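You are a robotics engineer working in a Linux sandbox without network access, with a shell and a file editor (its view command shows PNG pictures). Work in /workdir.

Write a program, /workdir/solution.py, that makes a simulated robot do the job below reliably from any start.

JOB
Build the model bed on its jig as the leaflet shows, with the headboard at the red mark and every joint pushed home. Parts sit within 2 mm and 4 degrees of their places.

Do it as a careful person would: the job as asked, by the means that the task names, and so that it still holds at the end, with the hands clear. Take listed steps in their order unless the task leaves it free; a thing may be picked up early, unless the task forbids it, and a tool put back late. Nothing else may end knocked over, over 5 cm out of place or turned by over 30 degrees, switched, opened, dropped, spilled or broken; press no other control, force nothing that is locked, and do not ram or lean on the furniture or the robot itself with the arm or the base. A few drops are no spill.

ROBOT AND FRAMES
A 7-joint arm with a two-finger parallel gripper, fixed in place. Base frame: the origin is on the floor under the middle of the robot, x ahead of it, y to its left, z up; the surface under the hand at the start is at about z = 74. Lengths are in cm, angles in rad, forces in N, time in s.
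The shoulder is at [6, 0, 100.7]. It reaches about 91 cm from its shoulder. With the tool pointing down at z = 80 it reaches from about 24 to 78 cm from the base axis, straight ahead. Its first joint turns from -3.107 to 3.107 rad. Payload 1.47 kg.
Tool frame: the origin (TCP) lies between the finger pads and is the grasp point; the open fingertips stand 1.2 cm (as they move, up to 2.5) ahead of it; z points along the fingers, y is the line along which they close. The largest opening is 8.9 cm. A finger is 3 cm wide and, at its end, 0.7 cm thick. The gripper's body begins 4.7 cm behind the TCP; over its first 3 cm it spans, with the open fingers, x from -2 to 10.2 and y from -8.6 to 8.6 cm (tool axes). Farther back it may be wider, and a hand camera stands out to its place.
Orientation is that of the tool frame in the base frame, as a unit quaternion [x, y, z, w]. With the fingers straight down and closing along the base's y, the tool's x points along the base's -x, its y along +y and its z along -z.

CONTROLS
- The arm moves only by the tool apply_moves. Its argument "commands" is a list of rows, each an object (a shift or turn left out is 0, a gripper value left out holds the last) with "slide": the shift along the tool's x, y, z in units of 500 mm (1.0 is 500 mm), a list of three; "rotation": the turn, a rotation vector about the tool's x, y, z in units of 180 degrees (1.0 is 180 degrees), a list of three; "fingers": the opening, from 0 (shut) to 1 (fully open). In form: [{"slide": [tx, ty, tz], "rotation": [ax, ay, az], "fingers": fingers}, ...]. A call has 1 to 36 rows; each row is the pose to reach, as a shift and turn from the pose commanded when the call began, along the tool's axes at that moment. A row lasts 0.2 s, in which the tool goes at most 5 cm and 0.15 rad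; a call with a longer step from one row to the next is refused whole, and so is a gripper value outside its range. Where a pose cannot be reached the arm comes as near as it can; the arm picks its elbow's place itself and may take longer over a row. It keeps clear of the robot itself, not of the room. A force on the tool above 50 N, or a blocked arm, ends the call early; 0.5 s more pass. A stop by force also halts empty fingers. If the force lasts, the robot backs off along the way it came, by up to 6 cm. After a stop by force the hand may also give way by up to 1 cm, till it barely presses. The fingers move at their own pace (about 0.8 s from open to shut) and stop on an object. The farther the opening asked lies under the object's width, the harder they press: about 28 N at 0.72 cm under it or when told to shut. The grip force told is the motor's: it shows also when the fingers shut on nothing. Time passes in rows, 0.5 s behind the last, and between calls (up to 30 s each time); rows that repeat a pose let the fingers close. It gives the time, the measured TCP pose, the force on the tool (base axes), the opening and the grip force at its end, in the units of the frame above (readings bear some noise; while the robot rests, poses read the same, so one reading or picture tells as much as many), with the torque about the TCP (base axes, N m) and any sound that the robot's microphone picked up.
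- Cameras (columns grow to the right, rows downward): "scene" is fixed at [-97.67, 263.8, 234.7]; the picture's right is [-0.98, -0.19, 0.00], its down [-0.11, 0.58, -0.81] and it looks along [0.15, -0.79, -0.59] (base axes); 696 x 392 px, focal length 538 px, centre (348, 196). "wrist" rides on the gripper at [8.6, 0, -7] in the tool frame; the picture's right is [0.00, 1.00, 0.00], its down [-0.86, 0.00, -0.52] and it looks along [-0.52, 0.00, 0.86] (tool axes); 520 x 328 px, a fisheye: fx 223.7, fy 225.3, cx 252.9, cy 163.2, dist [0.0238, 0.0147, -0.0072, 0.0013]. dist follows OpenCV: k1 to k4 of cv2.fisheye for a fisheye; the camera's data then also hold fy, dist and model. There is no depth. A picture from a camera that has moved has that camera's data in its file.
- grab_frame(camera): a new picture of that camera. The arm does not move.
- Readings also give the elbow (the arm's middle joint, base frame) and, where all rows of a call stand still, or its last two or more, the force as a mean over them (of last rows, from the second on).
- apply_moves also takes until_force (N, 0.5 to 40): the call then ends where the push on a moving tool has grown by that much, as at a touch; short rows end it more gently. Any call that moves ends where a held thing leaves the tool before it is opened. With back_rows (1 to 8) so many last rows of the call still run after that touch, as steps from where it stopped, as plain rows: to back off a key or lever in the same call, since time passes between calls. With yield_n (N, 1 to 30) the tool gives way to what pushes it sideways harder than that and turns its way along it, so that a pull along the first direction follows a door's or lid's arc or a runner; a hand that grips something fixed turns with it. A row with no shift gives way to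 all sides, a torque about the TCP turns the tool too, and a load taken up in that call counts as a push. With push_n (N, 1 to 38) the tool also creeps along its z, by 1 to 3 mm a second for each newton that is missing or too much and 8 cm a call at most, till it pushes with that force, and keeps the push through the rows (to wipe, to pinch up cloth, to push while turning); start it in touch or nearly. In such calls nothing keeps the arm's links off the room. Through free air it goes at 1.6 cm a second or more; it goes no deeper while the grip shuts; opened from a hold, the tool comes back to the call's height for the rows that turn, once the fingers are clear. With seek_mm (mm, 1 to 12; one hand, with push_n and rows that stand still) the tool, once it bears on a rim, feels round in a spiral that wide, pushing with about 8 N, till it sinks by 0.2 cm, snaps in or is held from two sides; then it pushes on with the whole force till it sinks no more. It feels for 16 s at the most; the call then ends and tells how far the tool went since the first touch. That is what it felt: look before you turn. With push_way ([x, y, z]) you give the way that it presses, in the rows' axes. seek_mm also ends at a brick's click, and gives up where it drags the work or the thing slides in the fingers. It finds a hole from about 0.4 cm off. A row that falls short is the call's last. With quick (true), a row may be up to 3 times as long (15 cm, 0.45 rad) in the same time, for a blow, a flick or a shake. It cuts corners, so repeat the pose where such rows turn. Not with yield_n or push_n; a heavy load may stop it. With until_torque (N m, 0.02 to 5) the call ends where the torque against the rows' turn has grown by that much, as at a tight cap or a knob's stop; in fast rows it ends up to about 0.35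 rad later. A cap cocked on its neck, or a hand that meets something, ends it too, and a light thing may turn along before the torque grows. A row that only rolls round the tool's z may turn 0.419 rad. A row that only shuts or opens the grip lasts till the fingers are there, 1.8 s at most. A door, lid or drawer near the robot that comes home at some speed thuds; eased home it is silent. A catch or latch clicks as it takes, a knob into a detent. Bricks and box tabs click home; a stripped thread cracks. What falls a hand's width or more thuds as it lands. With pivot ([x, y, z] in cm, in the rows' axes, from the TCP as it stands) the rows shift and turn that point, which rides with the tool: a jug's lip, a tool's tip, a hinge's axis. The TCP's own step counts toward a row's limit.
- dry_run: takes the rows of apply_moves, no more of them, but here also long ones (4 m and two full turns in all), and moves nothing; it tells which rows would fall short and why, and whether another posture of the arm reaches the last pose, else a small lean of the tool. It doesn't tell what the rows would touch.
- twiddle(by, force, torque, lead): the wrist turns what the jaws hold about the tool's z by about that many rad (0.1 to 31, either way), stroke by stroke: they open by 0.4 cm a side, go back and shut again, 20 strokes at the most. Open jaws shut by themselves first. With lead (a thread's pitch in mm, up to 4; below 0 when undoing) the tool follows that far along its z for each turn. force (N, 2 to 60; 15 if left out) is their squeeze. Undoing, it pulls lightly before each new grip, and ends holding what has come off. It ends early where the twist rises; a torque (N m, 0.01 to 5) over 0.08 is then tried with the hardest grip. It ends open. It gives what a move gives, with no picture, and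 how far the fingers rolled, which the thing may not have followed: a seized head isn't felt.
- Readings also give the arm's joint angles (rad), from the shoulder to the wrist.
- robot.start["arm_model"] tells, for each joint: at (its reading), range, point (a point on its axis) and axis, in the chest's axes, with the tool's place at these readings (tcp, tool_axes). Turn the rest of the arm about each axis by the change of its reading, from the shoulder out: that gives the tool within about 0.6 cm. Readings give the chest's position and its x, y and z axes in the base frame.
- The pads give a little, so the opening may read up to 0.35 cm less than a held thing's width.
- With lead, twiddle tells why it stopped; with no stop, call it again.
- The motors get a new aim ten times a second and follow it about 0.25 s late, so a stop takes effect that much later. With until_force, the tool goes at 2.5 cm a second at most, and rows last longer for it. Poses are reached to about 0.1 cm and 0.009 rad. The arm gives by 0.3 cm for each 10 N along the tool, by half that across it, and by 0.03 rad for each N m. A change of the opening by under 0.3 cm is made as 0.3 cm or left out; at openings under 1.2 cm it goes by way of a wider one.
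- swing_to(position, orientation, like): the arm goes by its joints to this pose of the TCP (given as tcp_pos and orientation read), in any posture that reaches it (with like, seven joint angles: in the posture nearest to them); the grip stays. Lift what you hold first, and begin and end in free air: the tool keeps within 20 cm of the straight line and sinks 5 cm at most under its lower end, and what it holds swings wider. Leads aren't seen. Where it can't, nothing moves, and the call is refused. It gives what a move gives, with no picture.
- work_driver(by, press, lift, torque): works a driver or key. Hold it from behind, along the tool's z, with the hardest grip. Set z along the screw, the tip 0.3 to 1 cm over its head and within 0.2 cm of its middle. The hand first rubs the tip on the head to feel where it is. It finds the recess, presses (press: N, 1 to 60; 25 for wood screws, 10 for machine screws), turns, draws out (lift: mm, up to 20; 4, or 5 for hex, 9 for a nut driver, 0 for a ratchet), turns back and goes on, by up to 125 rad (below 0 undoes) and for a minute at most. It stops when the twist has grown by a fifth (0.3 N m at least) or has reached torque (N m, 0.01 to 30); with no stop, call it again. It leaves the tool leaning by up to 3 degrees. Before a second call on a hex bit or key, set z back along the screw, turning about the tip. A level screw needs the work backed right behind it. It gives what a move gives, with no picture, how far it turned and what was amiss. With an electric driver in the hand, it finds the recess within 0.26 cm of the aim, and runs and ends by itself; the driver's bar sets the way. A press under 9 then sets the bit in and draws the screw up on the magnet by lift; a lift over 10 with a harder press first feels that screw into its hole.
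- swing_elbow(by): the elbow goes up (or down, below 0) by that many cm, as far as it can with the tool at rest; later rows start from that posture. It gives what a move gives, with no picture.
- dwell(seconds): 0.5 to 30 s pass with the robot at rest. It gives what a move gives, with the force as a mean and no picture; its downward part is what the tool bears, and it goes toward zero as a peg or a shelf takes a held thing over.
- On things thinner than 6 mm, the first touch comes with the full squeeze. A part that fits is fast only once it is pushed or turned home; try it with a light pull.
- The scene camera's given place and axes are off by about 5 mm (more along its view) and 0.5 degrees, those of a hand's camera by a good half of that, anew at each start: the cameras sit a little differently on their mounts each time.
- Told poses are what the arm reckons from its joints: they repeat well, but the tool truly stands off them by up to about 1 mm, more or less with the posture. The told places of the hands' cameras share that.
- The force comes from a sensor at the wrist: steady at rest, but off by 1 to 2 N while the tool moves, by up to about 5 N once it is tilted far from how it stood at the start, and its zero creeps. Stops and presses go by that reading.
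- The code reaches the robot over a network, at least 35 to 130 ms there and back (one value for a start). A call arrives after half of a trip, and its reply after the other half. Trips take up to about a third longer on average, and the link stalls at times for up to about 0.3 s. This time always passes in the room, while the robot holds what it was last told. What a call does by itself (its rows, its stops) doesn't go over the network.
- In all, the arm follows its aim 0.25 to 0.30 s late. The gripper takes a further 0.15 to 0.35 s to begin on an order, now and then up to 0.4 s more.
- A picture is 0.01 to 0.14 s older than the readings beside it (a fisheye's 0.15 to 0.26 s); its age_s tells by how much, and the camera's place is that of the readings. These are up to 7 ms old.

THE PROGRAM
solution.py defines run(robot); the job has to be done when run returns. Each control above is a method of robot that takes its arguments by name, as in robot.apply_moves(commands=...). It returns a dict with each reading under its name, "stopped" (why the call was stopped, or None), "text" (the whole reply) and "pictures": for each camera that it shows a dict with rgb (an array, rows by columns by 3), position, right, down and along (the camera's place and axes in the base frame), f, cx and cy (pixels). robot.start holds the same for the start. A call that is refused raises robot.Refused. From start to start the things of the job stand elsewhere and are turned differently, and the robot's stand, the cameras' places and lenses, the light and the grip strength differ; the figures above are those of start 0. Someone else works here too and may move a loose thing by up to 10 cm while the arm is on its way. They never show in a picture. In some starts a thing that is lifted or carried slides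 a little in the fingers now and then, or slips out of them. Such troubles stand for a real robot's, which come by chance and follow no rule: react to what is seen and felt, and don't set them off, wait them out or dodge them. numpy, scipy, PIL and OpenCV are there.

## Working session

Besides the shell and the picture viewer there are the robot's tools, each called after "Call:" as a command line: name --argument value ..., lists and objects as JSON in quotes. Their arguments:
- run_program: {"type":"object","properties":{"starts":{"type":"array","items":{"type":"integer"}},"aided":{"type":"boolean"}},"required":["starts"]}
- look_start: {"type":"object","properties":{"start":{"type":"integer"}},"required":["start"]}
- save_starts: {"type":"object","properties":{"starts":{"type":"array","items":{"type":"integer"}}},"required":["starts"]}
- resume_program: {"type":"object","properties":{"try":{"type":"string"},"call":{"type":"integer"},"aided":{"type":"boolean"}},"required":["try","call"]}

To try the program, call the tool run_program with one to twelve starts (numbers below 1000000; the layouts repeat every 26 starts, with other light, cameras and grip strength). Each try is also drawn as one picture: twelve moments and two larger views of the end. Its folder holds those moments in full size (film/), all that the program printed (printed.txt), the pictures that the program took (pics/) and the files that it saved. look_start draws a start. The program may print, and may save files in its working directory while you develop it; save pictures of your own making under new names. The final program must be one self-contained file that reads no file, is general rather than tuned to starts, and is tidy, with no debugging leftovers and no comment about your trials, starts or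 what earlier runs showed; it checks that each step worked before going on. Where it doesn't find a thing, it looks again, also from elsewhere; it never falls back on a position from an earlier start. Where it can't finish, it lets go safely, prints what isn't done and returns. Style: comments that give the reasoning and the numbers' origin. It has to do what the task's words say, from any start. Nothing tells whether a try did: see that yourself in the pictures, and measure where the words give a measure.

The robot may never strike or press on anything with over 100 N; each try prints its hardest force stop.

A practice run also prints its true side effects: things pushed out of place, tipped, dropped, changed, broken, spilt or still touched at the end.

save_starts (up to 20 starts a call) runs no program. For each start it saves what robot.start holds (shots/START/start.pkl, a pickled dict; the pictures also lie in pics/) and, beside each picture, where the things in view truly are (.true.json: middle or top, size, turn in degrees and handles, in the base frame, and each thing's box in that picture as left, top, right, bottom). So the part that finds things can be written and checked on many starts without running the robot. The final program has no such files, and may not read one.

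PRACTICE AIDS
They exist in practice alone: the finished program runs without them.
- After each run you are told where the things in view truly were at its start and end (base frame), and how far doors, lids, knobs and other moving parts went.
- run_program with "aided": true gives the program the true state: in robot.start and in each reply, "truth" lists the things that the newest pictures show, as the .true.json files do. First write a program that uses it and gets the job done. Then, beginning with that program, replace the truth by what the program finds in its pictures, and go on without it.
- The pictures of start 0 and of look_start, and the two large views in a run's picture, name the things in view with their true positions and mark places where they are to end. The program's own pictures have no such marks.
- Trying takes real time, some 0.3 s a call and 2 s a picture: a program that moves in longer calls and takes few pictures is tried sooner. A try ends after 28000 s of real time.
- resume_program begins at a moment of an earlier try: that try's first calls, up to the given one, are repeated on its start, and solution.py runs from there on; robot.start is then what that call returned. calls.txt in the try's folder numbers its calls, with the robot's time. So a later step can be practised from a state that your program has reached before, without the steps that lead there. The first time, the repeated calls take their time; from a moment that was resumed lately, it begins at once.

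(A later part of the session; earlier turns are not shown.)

```bash
cd /workdir; wc -l dev/src/*.py; cat dev/mk.sh
```

```text
   69 dev/src/10_geom.py
  176 dev/src/20_parts.py
  194 dev/src/30_vision.py
  207 dev/src/35_find.py
  154 dev/src/40_arm.py
   79 dev/src/45_room.py
  230 dev/src/50_plan.py
  503 dev/src/60_build.py
   11 dev/src/70_run.py
 1623 total
#!/bin/bash
cd /workdir; cat dev/src/*.py "$@" > solution.py; python3 -m py_compile solution.py; rm -rf __pycache__
```

```bash
cd /workdir; cat dev/src/10_geom.py dev/src/20_parts.py
```

```text
import collections
import functools
import itertools

import cv2
import numpy as np
from numpy.linalg import inv as inverse
from scipy.spatial.transform import Rotation


# ----------------------------------------------------------------------------------------------
# Rigid transforms: 4 x 4 matrices, lengths in cm, angles in rad
# ----------------------------------------------------------------------------------------------

def frame(axes=np.eye(3), origin=(0, 0, 0)):
    pose = np.eye(4)
    pose[:3, :3], pose[:3, 3] = axes, origin
    return pose


def shift(x=0.0, y=0.0, z=0.0):
    return frame(origin=(x, y, z))


def turn(x=0.0, y=0.0, z=0.0):
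    return frame(Rotation.from_rotvec((x, y, z)).as_matrix())


def carry(pose, points):
    return np.asarray(points, float) @ pose[:3, :3].T + pose[:3, 3]


def twist(pose):
    """Shift and rotation vector of a transform, as six numbers."""
    return np.r_[pose[:3, 3], Rotation.from_matrix(pose[:3, :3]).as_rotvec()]


def untwist(six):
    return shift(*six[:3]) @ turn(*six[3:])


def unit(vectors):
    vectors = np.asarray(vectors, float)
    return vectors / (np.linalg.norm(vectors, axis=-1, keepdims=True) + 1e-12)


def wrap(angle):
    return (angle + np.pi) % (2 * np.pi) - np.pi


def corners(low, high):
    return np.array(list(itertools.product(*zip(low, high))), float)


def lattice(low, high, spacing):
    """Points on the faces of a box."""
    ticks = [np.linspace(a, b, int(np.ceil((b - a) / spacing)) + 1) for a, b in zip(low, high)]
    points = np.stack(np.meshgrid(*ticks), -1).reshape(-1, 3)
    return points[(np.isclose(points, low) | np.isclose(points, high)).any(1)]


QUARTER_TURNS = sorted(np.round(Rotation.create_group("O").as_matrix()) + 0.0, key=lambda axes: -np.trace(axes))


def tool_pose(position, yaw, lean=0.0):
    """The tool with its camera side towards yaw; lean swings the fingertips that way too."""
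    return shift(*position) @ turn(z=yaw) @ turn(y=-lean) @ turn(x=np.pi)


# ----------------------------------------------------------------------------------------------
# The kit. Sizes are measured on the parts. A part's frame has its origin in the middle of its
# underside as it sits in the bed, x along it and z up; one-sided pockets open towards +y.
# ----------------------------------------------------------------------------------------------

class Shape:
    """A block with rectangular cuts: its solid cells, and points along its edges."""

    SPACING = 0.3

    def __init__(self, wood, size, cuts=()):
        self.wood, self.size = wood, np.array(size, float)
        self.low, self.high = self.size * (-0.5, -0.5, 0), self.size * (0.5, 0.5, 1)
        self.centre = (self.low + self.high) / 2
        cuts = [np.clip(np.array(cut, float).T, self.low, self.high) for cut in cuts]
        planes = [np.unique(np.round([self.low[a], self.high[a], *(v for c in cuts for v in c[:, a])], 4))
                  for a in range(3)]
        middles = np.stack(np.meshgrid(*[(p[1:] + p[:-1]) / 2 for p in planes], indexing="ij"), -1)
        solid = np.ones(middles.shape[:3], bool)
        for low, high in cuts:
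            solid &= ~((middles > low) & (middles < high)).all(-1)
        self.cells = self._cells(planes, solid)
        self.points, self.tangents = self._edges(planes, solid)
        # The quarter turns, sorted by how the part then looks; the first lot leaves it as it is.
        looks = {}
        for axes in QUARTER_TURNS:
            look = np.round((self.points - self.centre) @ axes.T, 3)
            looks.setdefault(frozenset(map(tuple, look)), []).append(frame(axes) @ shift(*-self.centre))
        self.attitudes = [same[0] for same in looks.values()]
        self.symmetries = [shift(*self.centre) @ pose for pose in next(iter(looks.values()))]

    def solid(self, points):
        points = points[..., None, :]
        return ((points > self.cells[:, 0]) & (points < self.cells[:, 1])).all(-1).any(-1)

    def extent(self, pose):
        return np.abs(pose[:3, :3]) @ self.size

    @staticmethod
    def _cells(planes, solid):
        """The solid as few boxes, each grown along x, y and z in turn."""
        left, cells = solid.copy(), []
        while left.any():
            low = np.argwhere(left)[0]
            high = low + 1
            for axis in range(3):
                while high[axis] < solid.shape[axis]:
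                    wider = high + np.eye(3, dtype=int)[axis]
                    if not solid[tuple(map(slice, low, wider))].all():
                        break
                    high = wider
            left[tuple(map(slice, low, high))] = False
            cells.append([[planes[a][index[a]] for a in range(3)] for index in (low, high)])
        return np.array(cells)

    def _edges(self, planes, solid):
        """A grid line is an edge where one or three of the four cells round it are solid."""
        points, tangents = [], []
        for a in range(3):
            b, c = (a + 1) % 3, (a + 2) % 3
            grid = np.pad(solid, 1).transpose(a, b, c).astype(int)
            around = grid[:, :-1, :-1] + grid[:, 1:, :-1] + grid[:, :-1, 1:] + grid[:, 1:, 1:]
            for i, j, k in np.argwhere(around % 2):
                start, end = planes[a][i - 1], planes[a][i]
                count = max(1, round((end - start) / self.SPACING))
                for share in (np.arange(count) + 0.5) / count:
                    points.append(np.roll([start + share * (end - start), planes[b][j], planes[c][k]], a))
                    tangents.append(np.eye(3)[a])
        return np.array(points), np.array(tangents)


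def about(middle, width):
    return middle - width / 2, middle + width / 2


THROUGH = (-99, 99)
SLOT = 1.29                 # every slot for a 1.2 cm rail: under half a millimetre of play a side
LEG_X, LEG_Y = 11.5, 8.5    # the legs, from the middle of the jig; x points to the red mark
MARK_X = 13.7
POST_Y = 5.5
SLAT_PITCH = 3.8
POCKET_FLOOR = 1.0          # above the bench

LAPS = [(about(x, SLOT), THROUGH, (-1, 1.3)) for x in (-LEG_Y, LEG_Y)]
BEAM_POCKET = [(about(0, SLOT), (-0.11, 1), (0.6, 9))]
WAISTS = [(about(x, 2.1), y, THROUGH) for x in (-POST_Y, POST_Y) for y in ((-1, -0.4), (0.4, 1))]
SHAPES = {
    "jig": Shape("pale", (29.6, 22.6, 1.8),
                 [(about(x, 3.3), about(y, 3.3), (POCKET_FLOOR, 9))
                  for x in (-LEG_X, LEG_X) for y in (-LEG_Y, LEG_Y)]),
    "leg": Shape("cherry", (3.2, 3.2, 5.6),
                 [(about(0, SLOT), THROUGH, (3, 9)), (THROUGH, about(0, SLOT), (3, 9))]),
    "side rail": Shape("cherry", (28.2, 1.2, 2.6),
                       [(about(x, SLOT), THROUGH, (1.3, 9)) for x in (-LEG_X, LEG_X)]
                       + [(about(k * SLAT_PITCH, 1.7), (-0.11, 1), (2, 9)) for k in range(-2, 3)]),
    "foot rail": Shape("cherry", (22.2, 1.2, 2.6), LAPS + BEAM_POCKET),
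    "head rail": Shape("cherry", (22.2, 1.2, 2.6), LAPS + BEAM_POCKET
                       + [(about(x, 2.1), THROUGH, (2, 9)) for x in (-POST_Y, POST_Y)]),
    "beam": Shape("pale", (23.1, 1.2, 1.4)),
    "slat": Shape("pale", (17.1, 1.6, 1.0)),
    "post": Shape("cherry", (2.0, 2.4, 11.2),
                  [(THROUGH, about(0, SLOT), (-1, 1.8)), (THROUGH, about(0, 0.88), (3.4, 99))]),
    "cherry plank": Shape("cherry", (20.6, 1.2, 2.4), WAISTS),
    "dark plank": Shape("dark", (20.6, 1.2, 2.4), WAISTS),
    "cap": Shape("cherry", (21.6, 3.4, 1.4), [(about(x, 2.1), about(0, 2.5), (-1, 0.6)) for x in (-POST_Y, POST_Y)]),
}


class Step:
    """A step of the leaflet: the part, its seat on the jig, and how far it slides in."""

    def __init__(self, name, kind, seat, entry):
        self.name, self.kind, self.seat, self.entry = name, kind, seat, entry


RAIL_Z = POCKET_FLOOR + 3.0
ACROSS = turn(z=np.pi / 2)

STEPS = (
    [Step(f"{side} {end} leg", "leg", shift(x, y, POCKET_FLOOR), 1.8 - POCKET_FLOOR)
     for side, y in (("right", -LEG_Y), ("left", LEG_Y)) for end, x in (("foot", -LEG_X), ("head", LEG_X))]
    + [Step("right side rail", "side rail", shift(0, -LEG_Y, RAIL_Z), 2.6),
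       Step("left side rail", "side rail", shift(0, LEG_Y, RAIL_Z) @ turn(z=np.pi), 2.6),
       Step("foot rail", "foot rail", shift(-LEG_X, 0, RAIL_Z) @ inverse(ACROSS), 2.6),
       Step("head rail", "head rail", shift(LEG_X, 0, RAIL_Z) @ ACROSS, 2.6),
       Step("centre beam", "beam", shift(0, 0, RAIL_Z + 0.6), 2.0)]
    + [Step(f"slat {k + 3}", "slat", shift(k * SLAT_PITCH, 0, RAIL_Z + 2.0) @ ACROSS, 0.6) for k in range(-2, 3)]
    + [Step(f"{side} post", "post", shift(LEG_X, y, RAIL_Z + 0.2) @ ACROSS, 2.4)
       for side, y in (("right", -POST_Y), ("left", POST_Y))]
    + [Step(f"plank {k + 1}", f"{wood} plank", shift(LEG_X, 0, RAIL_Z + 3.6 + 2.4 * k) @ ACROSS, 7.8 - 2.4 * k)
       for k, wood in enumerate(("cherry", "dark", "cherry"))]
    + [Step("cap", "cap", shift(LEG_X, 0, RAIL_Z + 10.8) @ ACROSS, 0.6)])


class Thing:
    """One piece of the kit and where it is believed to be."""

    def __init__(self, kind, pose):
        self.kind, self.shape, self.pose = kind, SHAPES[kind], pose
        self.blocked_grips = []

    @property
    def centre(self):
        return carry(self.pose, self.shape.centre)

    @property
    def lengthwise(self):
        return self.pose[:3, self.shape.size.argmax()]

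    def corners(self):
        return carry(self.pose, corners(self.shape.low, self.shape.high))

    def distance(self, points):
        """From the points to the thing's outer block."""
        local = carry(inverse(self.pose), points)
        return np.linalg.norm(local - np.clip(local, self.shape.low, self.shape.high), axis=-1)

    def hides(self, points, eye):
        """Which of the points it hides from the eye."""
        back = inverse(self.pose)
        start = carry(back, points)
        rate = 1 / (carry(back, eye) - start + 1e-9)

        def inside(low, high, start, rate):
            one, two = (low - start) * rate, (high - start) * rate
            return np.maximum(one, two).min(-1).clip(max=1) - np.minimum(one, two).max(-1).clip(min=0)

        # A sight line has to run through wood for a little way: a point on an edge only grazes it.
        hidden = inside(self.shape.low, self.shape.high, start, rate) > 2e-3
        cells = self.shape.cells
        if len(cells) > 1 and hidden.any():
            depth = inside(cells[:, 0], cells[:, 1], start[hidden, None], rate[hidden, None])
            hidden[hidden] = (depth > 2e-3).any(1)
        return hidden
```

```bash
cd /workdir; cat dev/src/30_vision.py dev/src/35_find.py
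```

```text
# ----------------------------------------------------------------------------------------------
# Seeing: the wrist camera, and fitting the parts' edges to its pictures
# ----------------------------------------------------------------------------------------------

FULL_OPENING = 8.88


def tip_reach(opening):
    """How far the fingertips stand ahead of the TCP: they swing on 5.5 cm links, from the given
    1.2 cm when open to the given 2.5 cm when nearly shut."""
    return np.sqrt(5.5 ** 2 - (3.55 - (FULL_OPENING - opening) / 2) ** 2) - 3.0


def finger_boxes(opening):
    """Pad, rib, knuckle and links of both fingers, as (low, high) in the tool frame."""
    tip, inner = tip_reach(opening), opening / 2
    boxes = []
    for half_width, thick, first, last in ((1.5, 0.7, 0, 4), (0.7, 1.2, 1.8, 4), (1.9, 2.2, 4, 7)):
        for side in (-1, 1):
            near, far = sorted((side * inner, side * (inner + thick)))
            boxes.append(((-half_width, near, tip - last), (half_width, far, tip - first)))
    return boxes


class Camera:
    """The fisheye and its place on the tool."""

    def __init__(self, picture, tool):
        self.focal = np.array([picture["f"], picture["fy"]])
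        self.middle = np.array([picture["cx"], picture["cy"]])
        self.bend = np.r_[np.array(picture["dist"])[::-1], 1]
        axes = np.array([picture["right"], picture["down"], picture["along"]]).T
        self.told = inverse(tool) @ frame(Rotation.from_matrix(axes).as_matrix(), picture["position"])
        self.mount = self.told.copy()

    def project(self, local):
        radius = np.hypot(local[..., 0], local[..., 1]) + 1e-9
        angle = np.minimum(np.arctan2(radius, local[..., 2]), 1.6)
        scale = angle * np.polyval(self.bend, angle ** 2) / radius
        return local[..., :2] * scale[..., None] * self.focal + self.middle

    def rays(self, pixels):
        flat = (pixels - self.middle) / self.focal
        angle = radius = np.linalg.norm(flat, axis=-1, keepdims=True) + 1e-9
        for _ in range(8):
            angle = radius / np.polyval(self.bend, angle ** 2)
        return np.concatenate([flat / radius * np.sin(angle), np.cos(angle)], -1)


class View:
    """A picture, the tool's pose when it was taken, and which pixels show the room."""

    def __init__(self, camera, rgb, tool, opening):
        self.camera, self.tool, self.opening = camera, tool.copy(), opening
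        self.image = rgb.astype(np.float32)
        self.slack = np.zeros(6)    # fitted error of the tool's reading, in the camera's axes
        blocked = np.zeros(rgb.shape[:2], np.uint8)
        for low, high in finger_boxes(opening):
            outline = camera.project(carry(inverse(camera.mount), corners(low, high)))
            cv2.fillConvexPoly(blocked, cv2.convexHull(np.round(outline).astype(np.int32)), 1)
        rows, columns = np.indices(blocked.shape)
        # The image circle ends 1.13 focal lengths out; links and housing fill the lowest rows.
        across, down = (columns - camera.middle[0]) / camera.focal[0], (rows - camera.middle[1]) / camera.focal[1]
        blocked[(np.hypot(across, down) > 1.12) | (down > 0.58)] = 1
        blocked[(down > 0.4) & (np.abs(across) > opening / 22) & (np.abs(across) < 0.8)] = 1
        blocked[[0, -1]] = blocked[:, [0, -1]] = 1
        self.free = cv2.dilate(blocked, np.ones((7, 7), np.uint8)) == 0

    @property
    def pose(self):
        return self.tool @ self.camera.mount @ untwist(self.slack)

    def pixels(self, points):
        return self.camera.project(carry(inverse(self.pose), points))

    def shows(self, pixels):
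        index = np.clip(np.round(pixels).astype(int), 0, np.array(self.free.shape[::-1]) - 1)
        return self.free[index[..., 1], index[..., 0]]

    def colours(self, pixels, how=cv2.INTER_LINEAR):
        """The picture at a two-dimensional array of pixels."""
        return cv2.remap(self.image, pixels.astype(np.float32), None, how, borderMode=cv2.BORDER_REPLICATE)

    def visible(self, points, scene):
        seen = self.shows(self.pixels(points))
        eye = self.pose[:3, 3]
        for thing in scene:
            if seen.any():
                seen[seen] = ~thing.hides(points[seen], eye)
        return seen

    def edges(self, points, tangents, reach):
        """Look across each edge point, up to reach pixels to both sides, for the colour step that
        is most likely it. Gives the pixels found, their distances and how clear the steps are."""
        pixels = self.pixels(points)
        along = self.pixels(points + 0.01 * tangents) - pixels
        end_on = np.linalg.norm(along, axis=1) < 0.025
        along = unit(along)
        across = along[:, ::-1] * (-1, 1)
        offsets = np.arange(-reach - 1, reach + 1.01, 0.5)
        line = pixels[:, None] + offsets[:, None] * across[:, None]
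        profile = sum(self.colours(line + k * along[:, None], cv2.INTER_CUBIC) for k in (-1.2, 0, 1.2)) / 3
        # Steps count against the local brightness, so that shadow and exposure do not matter.
        steps = np.linalg.norm(profile[:, 2:] - profile[:, :-2], axis=2)
        steps /= np.linalg.norm(profile.mean(1), axis=1, keepdims=True) + 20
        before, peak, after, offsets = steps[:, :-2], steps[:, 1:-1], steps[:, 2:], offsets[2:-2]
        score = np.where((peak >= before) & (peak > after), peak * np.exp(-0.5 * (offsets / reach) ** 2), 0)
        best = np.arange(len(points)), score.argmax(1)
        bulge = np.minimum(before[best] - 2 * peak[best] + after[best], -1e-9)
        offset = offsets[best[1]] + np.clip(0.25 * (before[best] - after[best]) / bulge, -0.5, 0.5)
        # Wood grain makes steps of about 0.02 per pixel, a good edge 0.1 or more.
        clarity = np.where((score[best] > 0.02) & ~end_on, np.minimum(peak[best] / 0.1, 1), 0)
        return pixels + offset[:, None] * across, offset, clarity


class Body:
    """Things that a fit moves as one. The give is how far they may be off (one standard deviation
    for each of three shifts and three turns) about the anchor, along the anchor's axes."""

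    def __init__(self, things, give, anchor=None):
        self.things, self.give = things, np.array(give, float)
        self.anchor = shift(*things[0].centre) if anchor is None else anchor
        self.moved = np.zeros(6)
        self.origins = [thing.pose for thing in things]

    def nudge(self, step):
        self.moved += step
        motion = self.anchor @ untwist(self.moved) @ inverse(self.anchor)
        for thing, origin in zip(self.things, self.origins):
            thing.pose = motion @ origin


def sightings(view, thing, scene):
    """The thing's edge points that the view should show, and their directions."""
    points = carry(thing.pose, thing.shape.points)
    seen = view.visible(points, scene)
    return points[seen], thing.shape.tangents[seen] @ thing.pose[:3, :3].T


def fit(views, bodies, scene, reaches, calibrate=False):
    """Move the bodies till their edges lie on those in the views: one robust Gauss-Newton step
    for each search reach (pixels). With calibrate, the camera's mount and the errors of the
    tool's readings are fitted too. Returns each body's remaining standard deviations."""
    camera = views[0].camera
    give = [body.give for body in bodies]
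    if calibrate:
        # The mount is told to about 3 mm and 0.3 degrees; readings differ by some 0.3 mm.
        give += [(0.4,) * 3 + (0.006,) * 3] + [(0.03,) * 3 + (0.001,) * 3] * len(views)
    stiffness = 1 / np.concatenate(give) ** 2
    mount_index = 6 * len(bodies)
    sighted = {}
    for round_, reach in enumerate(reaches):
        normal, slope = np.diag(stiffness), np.zeros(len(stiffness))
        for v, view in enumerate(views):
            eye = view.pose
            for b, body in enumerate(bodies):
                for thing in body.things:
                    if round_ % 3 == 0:
                        sighted[v, thing] = view.visible(carry(thing.pose, thing.shape.points), scene)
                    seen = sighted[v, thing]
                    if not seen.any():
                        continue
                    points = carry(thing.pose, thing.shape.points[seen])
                    tangents = thing.shape.tangents[seen] @ thing.pose[:3, :3].T
                    found, _, clarity = view.edges(points, tangents, reach)
                    # The miss, in pixels, of each point from the plane through the found edge.
                    sight = points - eye[:3, 3]
                    plane = unit(np.cross(camera.rays(found) @ eye[:3, :3].T, tangents))
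                    plane *= camera.focal[0] / np.linalg.norm(sight, axis=1, keepdims=True)
                    miss = (plane * sight).sum(1)
                    weight = clarity / (1 + (miss / (reach / 4)) ** 2) ** 2
                    axes = body.anchor[:3, :3]
                    rates = [plane @ axes, np.cross(points - body.anchor[:3, 3], plane) @ axes]
                    index = list(range(6 * b, 6 * b + 6))
                    if calibrate:
                        rates += [-plane @ eye[:3, :3], np.cross(plane, sight) @ eye[:3, :3]] * 2
                        index += [*range(mount_index, mount_index + 6),
                                  *range(mount_index + 6 * v + 6, mount_index + 6 * v + 12)]
                    rates = np.hstack(rates)
                    normal[np.ix_(index, index)] += rates.T @ (rates * weight[:, None])
                    slope[index] += rates.T @ (weight * miss)
        state = [body.moved for body in bodies]
        if calibrate:
            state += [twist(inverse(camera.told) @ camera.mount)] + [view.slack for view in views]
        step = -np.linalg.solve(normal, slope + stiffness * np.concatenate(state)).reshape(-1, 6)
        for body, part in zip(bodies, step):
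            body.nudge(part)
        if calibrate:
            camera.mount = camera.mount @ untwist(step[len(bodies)])
            for view, part in zip(views, step[len(bodies) + 1:]):
                view.slack = view.slack + part
    return np.sqrt(np.diag(np.linalg.inv(normal)))[:mount_index].reshape(-1, 6)


# ----------------------------------------------------------------------------------------------
# Finding things: a plan of the bench suggests places, and the edges in the pictures decide
# ----------------------------------------------------------------------------------------------

BENCH_AREA = (20, -60), (96, 80)    # all of the bench that the arm can reach


def tints(rgb):
    """Redness, yellowness and lightness as logarithms: light and colour cast only add to them."""
    red, green, blue = np.moveaxis(np.log(rgb + 8), -1, 0)
    return np.stack([red - green, green - blue, green], -1)


class Plan:
    """The views redrawn as one picture from straight above, on a level plane."""

    CELL = 0.2

    def __init__(self, views, low, high, height):
        self.low, self.height = np.array(low, float), height
        x, y = np.meshgrid(*(np.arange(a, b, self.CELL) for a, b in zip(low, high)))
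        grid = np.stack([x, y, np.full_like(x, height)], -1)
        total, weights, least_red = 0, 1e-12, np.full(x.shape, 9.0)
        for view in views:
            sight = view.pose[:3, 3] - grid
            steep = unit(sight)[..., 2]
            pixels = view.pixels(grid)
            usable = view.shows(pixels) & (steep > 0.55)
            tint = tints(view.colours(pixels))
            weight = usable * steep ** 8
            total, weights = total + tint * weight[..., None], weights + weight
            least_red = np.where(usable, np.minimum(least_red, tint[..., 0]), least_red)
        self.seen = least_red < 9
        mean = total / weights[..., None]
        self.bare = np.median(mean[self.seen], axis=0)
        self.tint = np.where(self.seen[..., None], mean - self.bare, 0).astype(np.float32)
        self.unexplained = self.seen.astype(np.uint8)
        # A cell that looks red from every side lies in a part, not behind one.
        self.red = np.where(self.seen, least_red - self.bare[0], 0).astype(np.float32)

    def wood(self, wood):
        """About 1 on that wood and 0 on the bench. The limits lie half way between the woods'
        tints: redness 0.3 and more for cherry, 0.15 for the dark plank and 1 for the mark."""
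        redness, yellowness, lightness = np.moveaxis(self.tint, -1, 0)
        if wood == "mark":
            return np.clip((redness - 0.55) / 0.3, 0, 1)
        if wood == "cherry":
            return np.clip((self.red - 0.05) / 0.2, 0, 1)
        if wood == "dark":
            return np.clip(self.red / 0.1, 0, 1) * np.clip(-lightness / 0.4 - 1, 0, 1)
        # Pale wood is only a little lighter than the bench, so it is told from what lies round it.
        ridge = cv2.morphologyEx(cv2.blur(lightness + 1.5 * yellowness, (3, 3)), cv2.MORPH_TOPHAT, np.ones((13, 13)))
        return np.clip((ridge - 0.04) / 0.2, 0, 1) * (self.red < 0.1)

    def erase(self, thing):
        outline = np.round((thing.corners()[:, :2] - self.low) / self.CELL).astype(np.int32)
        cv2.fillConvexPoly(self.unexplained, cv2.convexHull(outline), 0)

    def bars(self, wood, length, width, count):
        """The best places for a bar of that wood and size, as (score, x, y, yaw)."""
        image = (self.wood(wood) * cv2.erode(self.unexplained, np.ones((3, 3)))).astype(np.float32)
        side = int(np.hypot(*image.shape))
        half_length, half_width = length / 2 / self.CELL, width / 2 / self.CELL

        def mean(picture, along, across, at=(0, 0)):
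            box = cv2.blur(picture, (int(along) | 1, int(across) | 1))
            return [np.roll(box, (round(k * at[1]), round(k * at[0])), (0, 1)) for k in (-1, 1)]

        best, yaws = np.zeros(image.shape, np.float32), np.zeros(image.shape)
        # From one yaw to the next, the bar's ends move by half a centimetre.
        for yaw in np.arange(0, np.pi, min(1 / length, 0.15)):
            warp = cv2.getRotationMatrix2D(np.array(image.shape[::-1]) / 2, np.degrees(yaw), 1)
            warp[:, 2] += (side - np.array(image.shape[::-1])) / 2
            level = cv2.warpAffine(image, warp, (side, side))
            inner = mean(level, 2 * half_length - 2, 2 * half_width - 2)[0]
            flanks = mean(level, 2 * half_length, 3, (0, half_width + 3))
            tips = mean(level, 7, 2 * half_width - 2, (half_length - 5, 0))
            beyond = mean(level, 3, 2 * half_width - 2, (half_length + 3, 0))
            score = (inner - np.maximum(*flanks) / 2 - np.minimum(*flanks) / 2) / 2 + (sum(tips) - sum(beyond)) / 4
            score = np.minimum(score, 1.5 * (inner - np.minimum(*flanks)))
            score = cv2.warpAffine(score, warp, image.shape[::-1], flags=cv2.WARP_INVERSE_MAP | cv2.INTER_LINEAR)
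            yaws[score > best] = yaw
            best = np.maximum(best, score)
        peaks = np.argwhere((best > 0.2) & (best == cv2.dilate(best, np.ones((9, 9)))))
        found = [(best[r, c], *(self.low + self.CELL * np.array([c, r])), yaws[r, c]) for r, c in peaks]
        return sorted(found, reverse=True)[:count]


def rests(kind, any_way=False):
    """The ways a part can lie with its longer side along x: as the kit is laid out, or on any face."""
    shape = SHAPES[kind]
    return [attitude for attitude in shape.attitudes if shape.extent(attitude)[0] >= shape.extent(attitude)[1]
            and (any_way or (abs(attitude[2, 0]) if kind == "post" else attitude[2, 2]) == 1)]


def nearest_views(views, thing, count):
    """The views that show most of the thing, largest."""
    points = carry(thing.pose, thing.shape.points[::7])

    def worth(view):
        return (view.shows(view.pixels(points)) / ((points - view.pose[:3, 3]) ** 2).sum(1)).sum()
    return sorted(views, key=worth, reverse=True)[:count]


def evidence(views, thing, scene):
    """How many of the thing's edge points lie on an edge in the views, and how many should:
    each for the edges along the part and for those across it, which alone show a lengthwise shift."""
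    found, expected = np.zeros(2), np.zeros(2)
    for view in views:
        points, tangents = sightings(view, thing, scene)
        if len(points):
            _, offset, clarity = view.edges(points, tangents, 2)
            across = (np.abs(tangents @ thing.lengthwise) < 0.5).astype(int)
            found += np.bincount(across, np.sqrt(clarity) * np.exp(-0.5 * (offset / 0.7) ** 2), 2)
            expected += np.bincount(across, minlength=2)
    return found, expected


def merit(views, thing, scene):
    """The evidence beyond chance: a wrong guess meets some edge about three times in ten."""
    found, expected = evidence(views, thing, scene)
    return (found - 0.3 * expected).sum()


def borne_out(views, thing, scene):
    """A right pose meets 70 to 95 in a hundred of its edges, fewer of the short ones across."""
    found, expected = evidence(views, thing, scene)
    return found.sum() > 0.5 * expected.sum() + 5 and found[1] >= 0.35 * expected[1] - 1


def gone(views, thing, scene):
    """Whether the views show the thing's place well, and no more of its edges than chance would."""
    found, expected = evidence(views, thing, scene)
    return expected.sum() > 100 and found.sum() < 0.38 * expected.sum()


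def refine(views, thing, scene, give, anchor=None):
    """Fit one thing, also trying shifts along its length that are too long for a fit to catch."""
    fit(views, [Body([thing], give, anchor)], scene, (8, 6, 4, 3, 2))
    start, scores = thing.pose, {}
    for slide in np.arange(-12, 13) * 0.125:
        thing.pose = shift(*(slide * thing.lengthwise)) @ start
        found, expected = evidence(views, thing, scene)
        scores[slide] = found[1] - 0.3 * expected[1] - abs(slide)
    thing.pose = shift(*(max(scores, key=scores.get) * thing.lengthwise)) @ start
    fit(views, [Body([thing], give, anchor)], scene, (3, 2, 2))


LYING = (1, 1, 0.01, 0.001, 0.001, 0.1)     # the give of a part that lies on something level


def overlap(one, other):
    """Whether two things would run into each other by more than a fit can be off."""
    for a, b in ((one, other), (other, one)):
        core = carry(a.pose, a.shape.centre + (a.shape.points - a.shape.centre) * (1 - 0.6 / a.shape.size))
        if b.shape.solid(carry(inverse(b.pose), core)).any():
            return True
    return False


def search(views, plan, floor, wanted, scene, any_way=False):
    """Find the wanted kinds of part (a list, with repeats) lying at the height of floor, among
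    the known things of the scene. The best borne out are taken first; their marks are then wiped
    off the plan, so that fainter ones come up in the next pass."""
    wanted, found, tried = list(wanted), [], {}
    for thing in scene:
        if thing.corners()[:, 2].max() > floor + 0.3:
            plan.erase(thing)
    for _ in range(4):
        for kind in set(wanted):
            shape = SHAPES[kind]
            for number, attitude in enumerate(rests(kind, any_way)):
                length, width, height = shape.extent(attitude)
                for _, x, y, yaw in plan.bars(shape.wood, length, width, wanted.count(kind) + 3):
                    key = kind, number, round(x, 1), round(y, 1)
                    if key not in tried:
                        thing = Thing(kind, shift(x, y, floor + height / 2) @ turn(z=yaw) @ attitude)
                        near = nearest_views(views, thing, 6)
                        around = [thing] + [t for t in scene + found if t.distance(thing.centre) < 20]
                        fit(near, [Body([thing], LYING)], around, (6, 5, 4, 3, 2, 2))
                        tried[key] = thing, merit(near, thing, around), borne_out(near, thing, around)
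        before = len(found)
        for thing, _, good in sorted(tried.values(), key=lambda guess: -guess[1]):
            if good and thing.kind in wanted and not any(overlap(thing, other) for other in scene + found):
                wanted.remove(thing.kind)
                found.append(thing)
                plan.erase(thing)
        if not wanted or len(found) == before:
            break
    return found


def find_jig(views, bench):
    """The jig, by its red mark; fitting it also tells the camera's true place on the tool."""
    best, best_merit = None, 0
    for _, x, y, yaw in Plan(views, *BENCH_AREA, bench + SHAPES["jig"].size[2]).bars("mark", 10, 1.6, 3):
        for side in (-1, 1):
            jig = Thing("jig", shift(x, y, bench) @ turn(z=yaw + side * np.pi / 2) @ shift(x=-MARK_X))
            near = nearest_views(views, jig, 8)
            fit(near, [Body([jig], (1, 1, 0.5, 0.001, 0.001, 0.1))], [jig], (12, 10, 8, 6, 5, 4, 3))
            # Till the camera's place is known, the views disagree and the edges fit only loosely.
            found, expected = evidence(near, jig, [jig])
            if (found - 0.15 * expected).sum() > best_merit:
                best, best_merit = jig, (found - 0.15 * expected).sum()
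    return best
```

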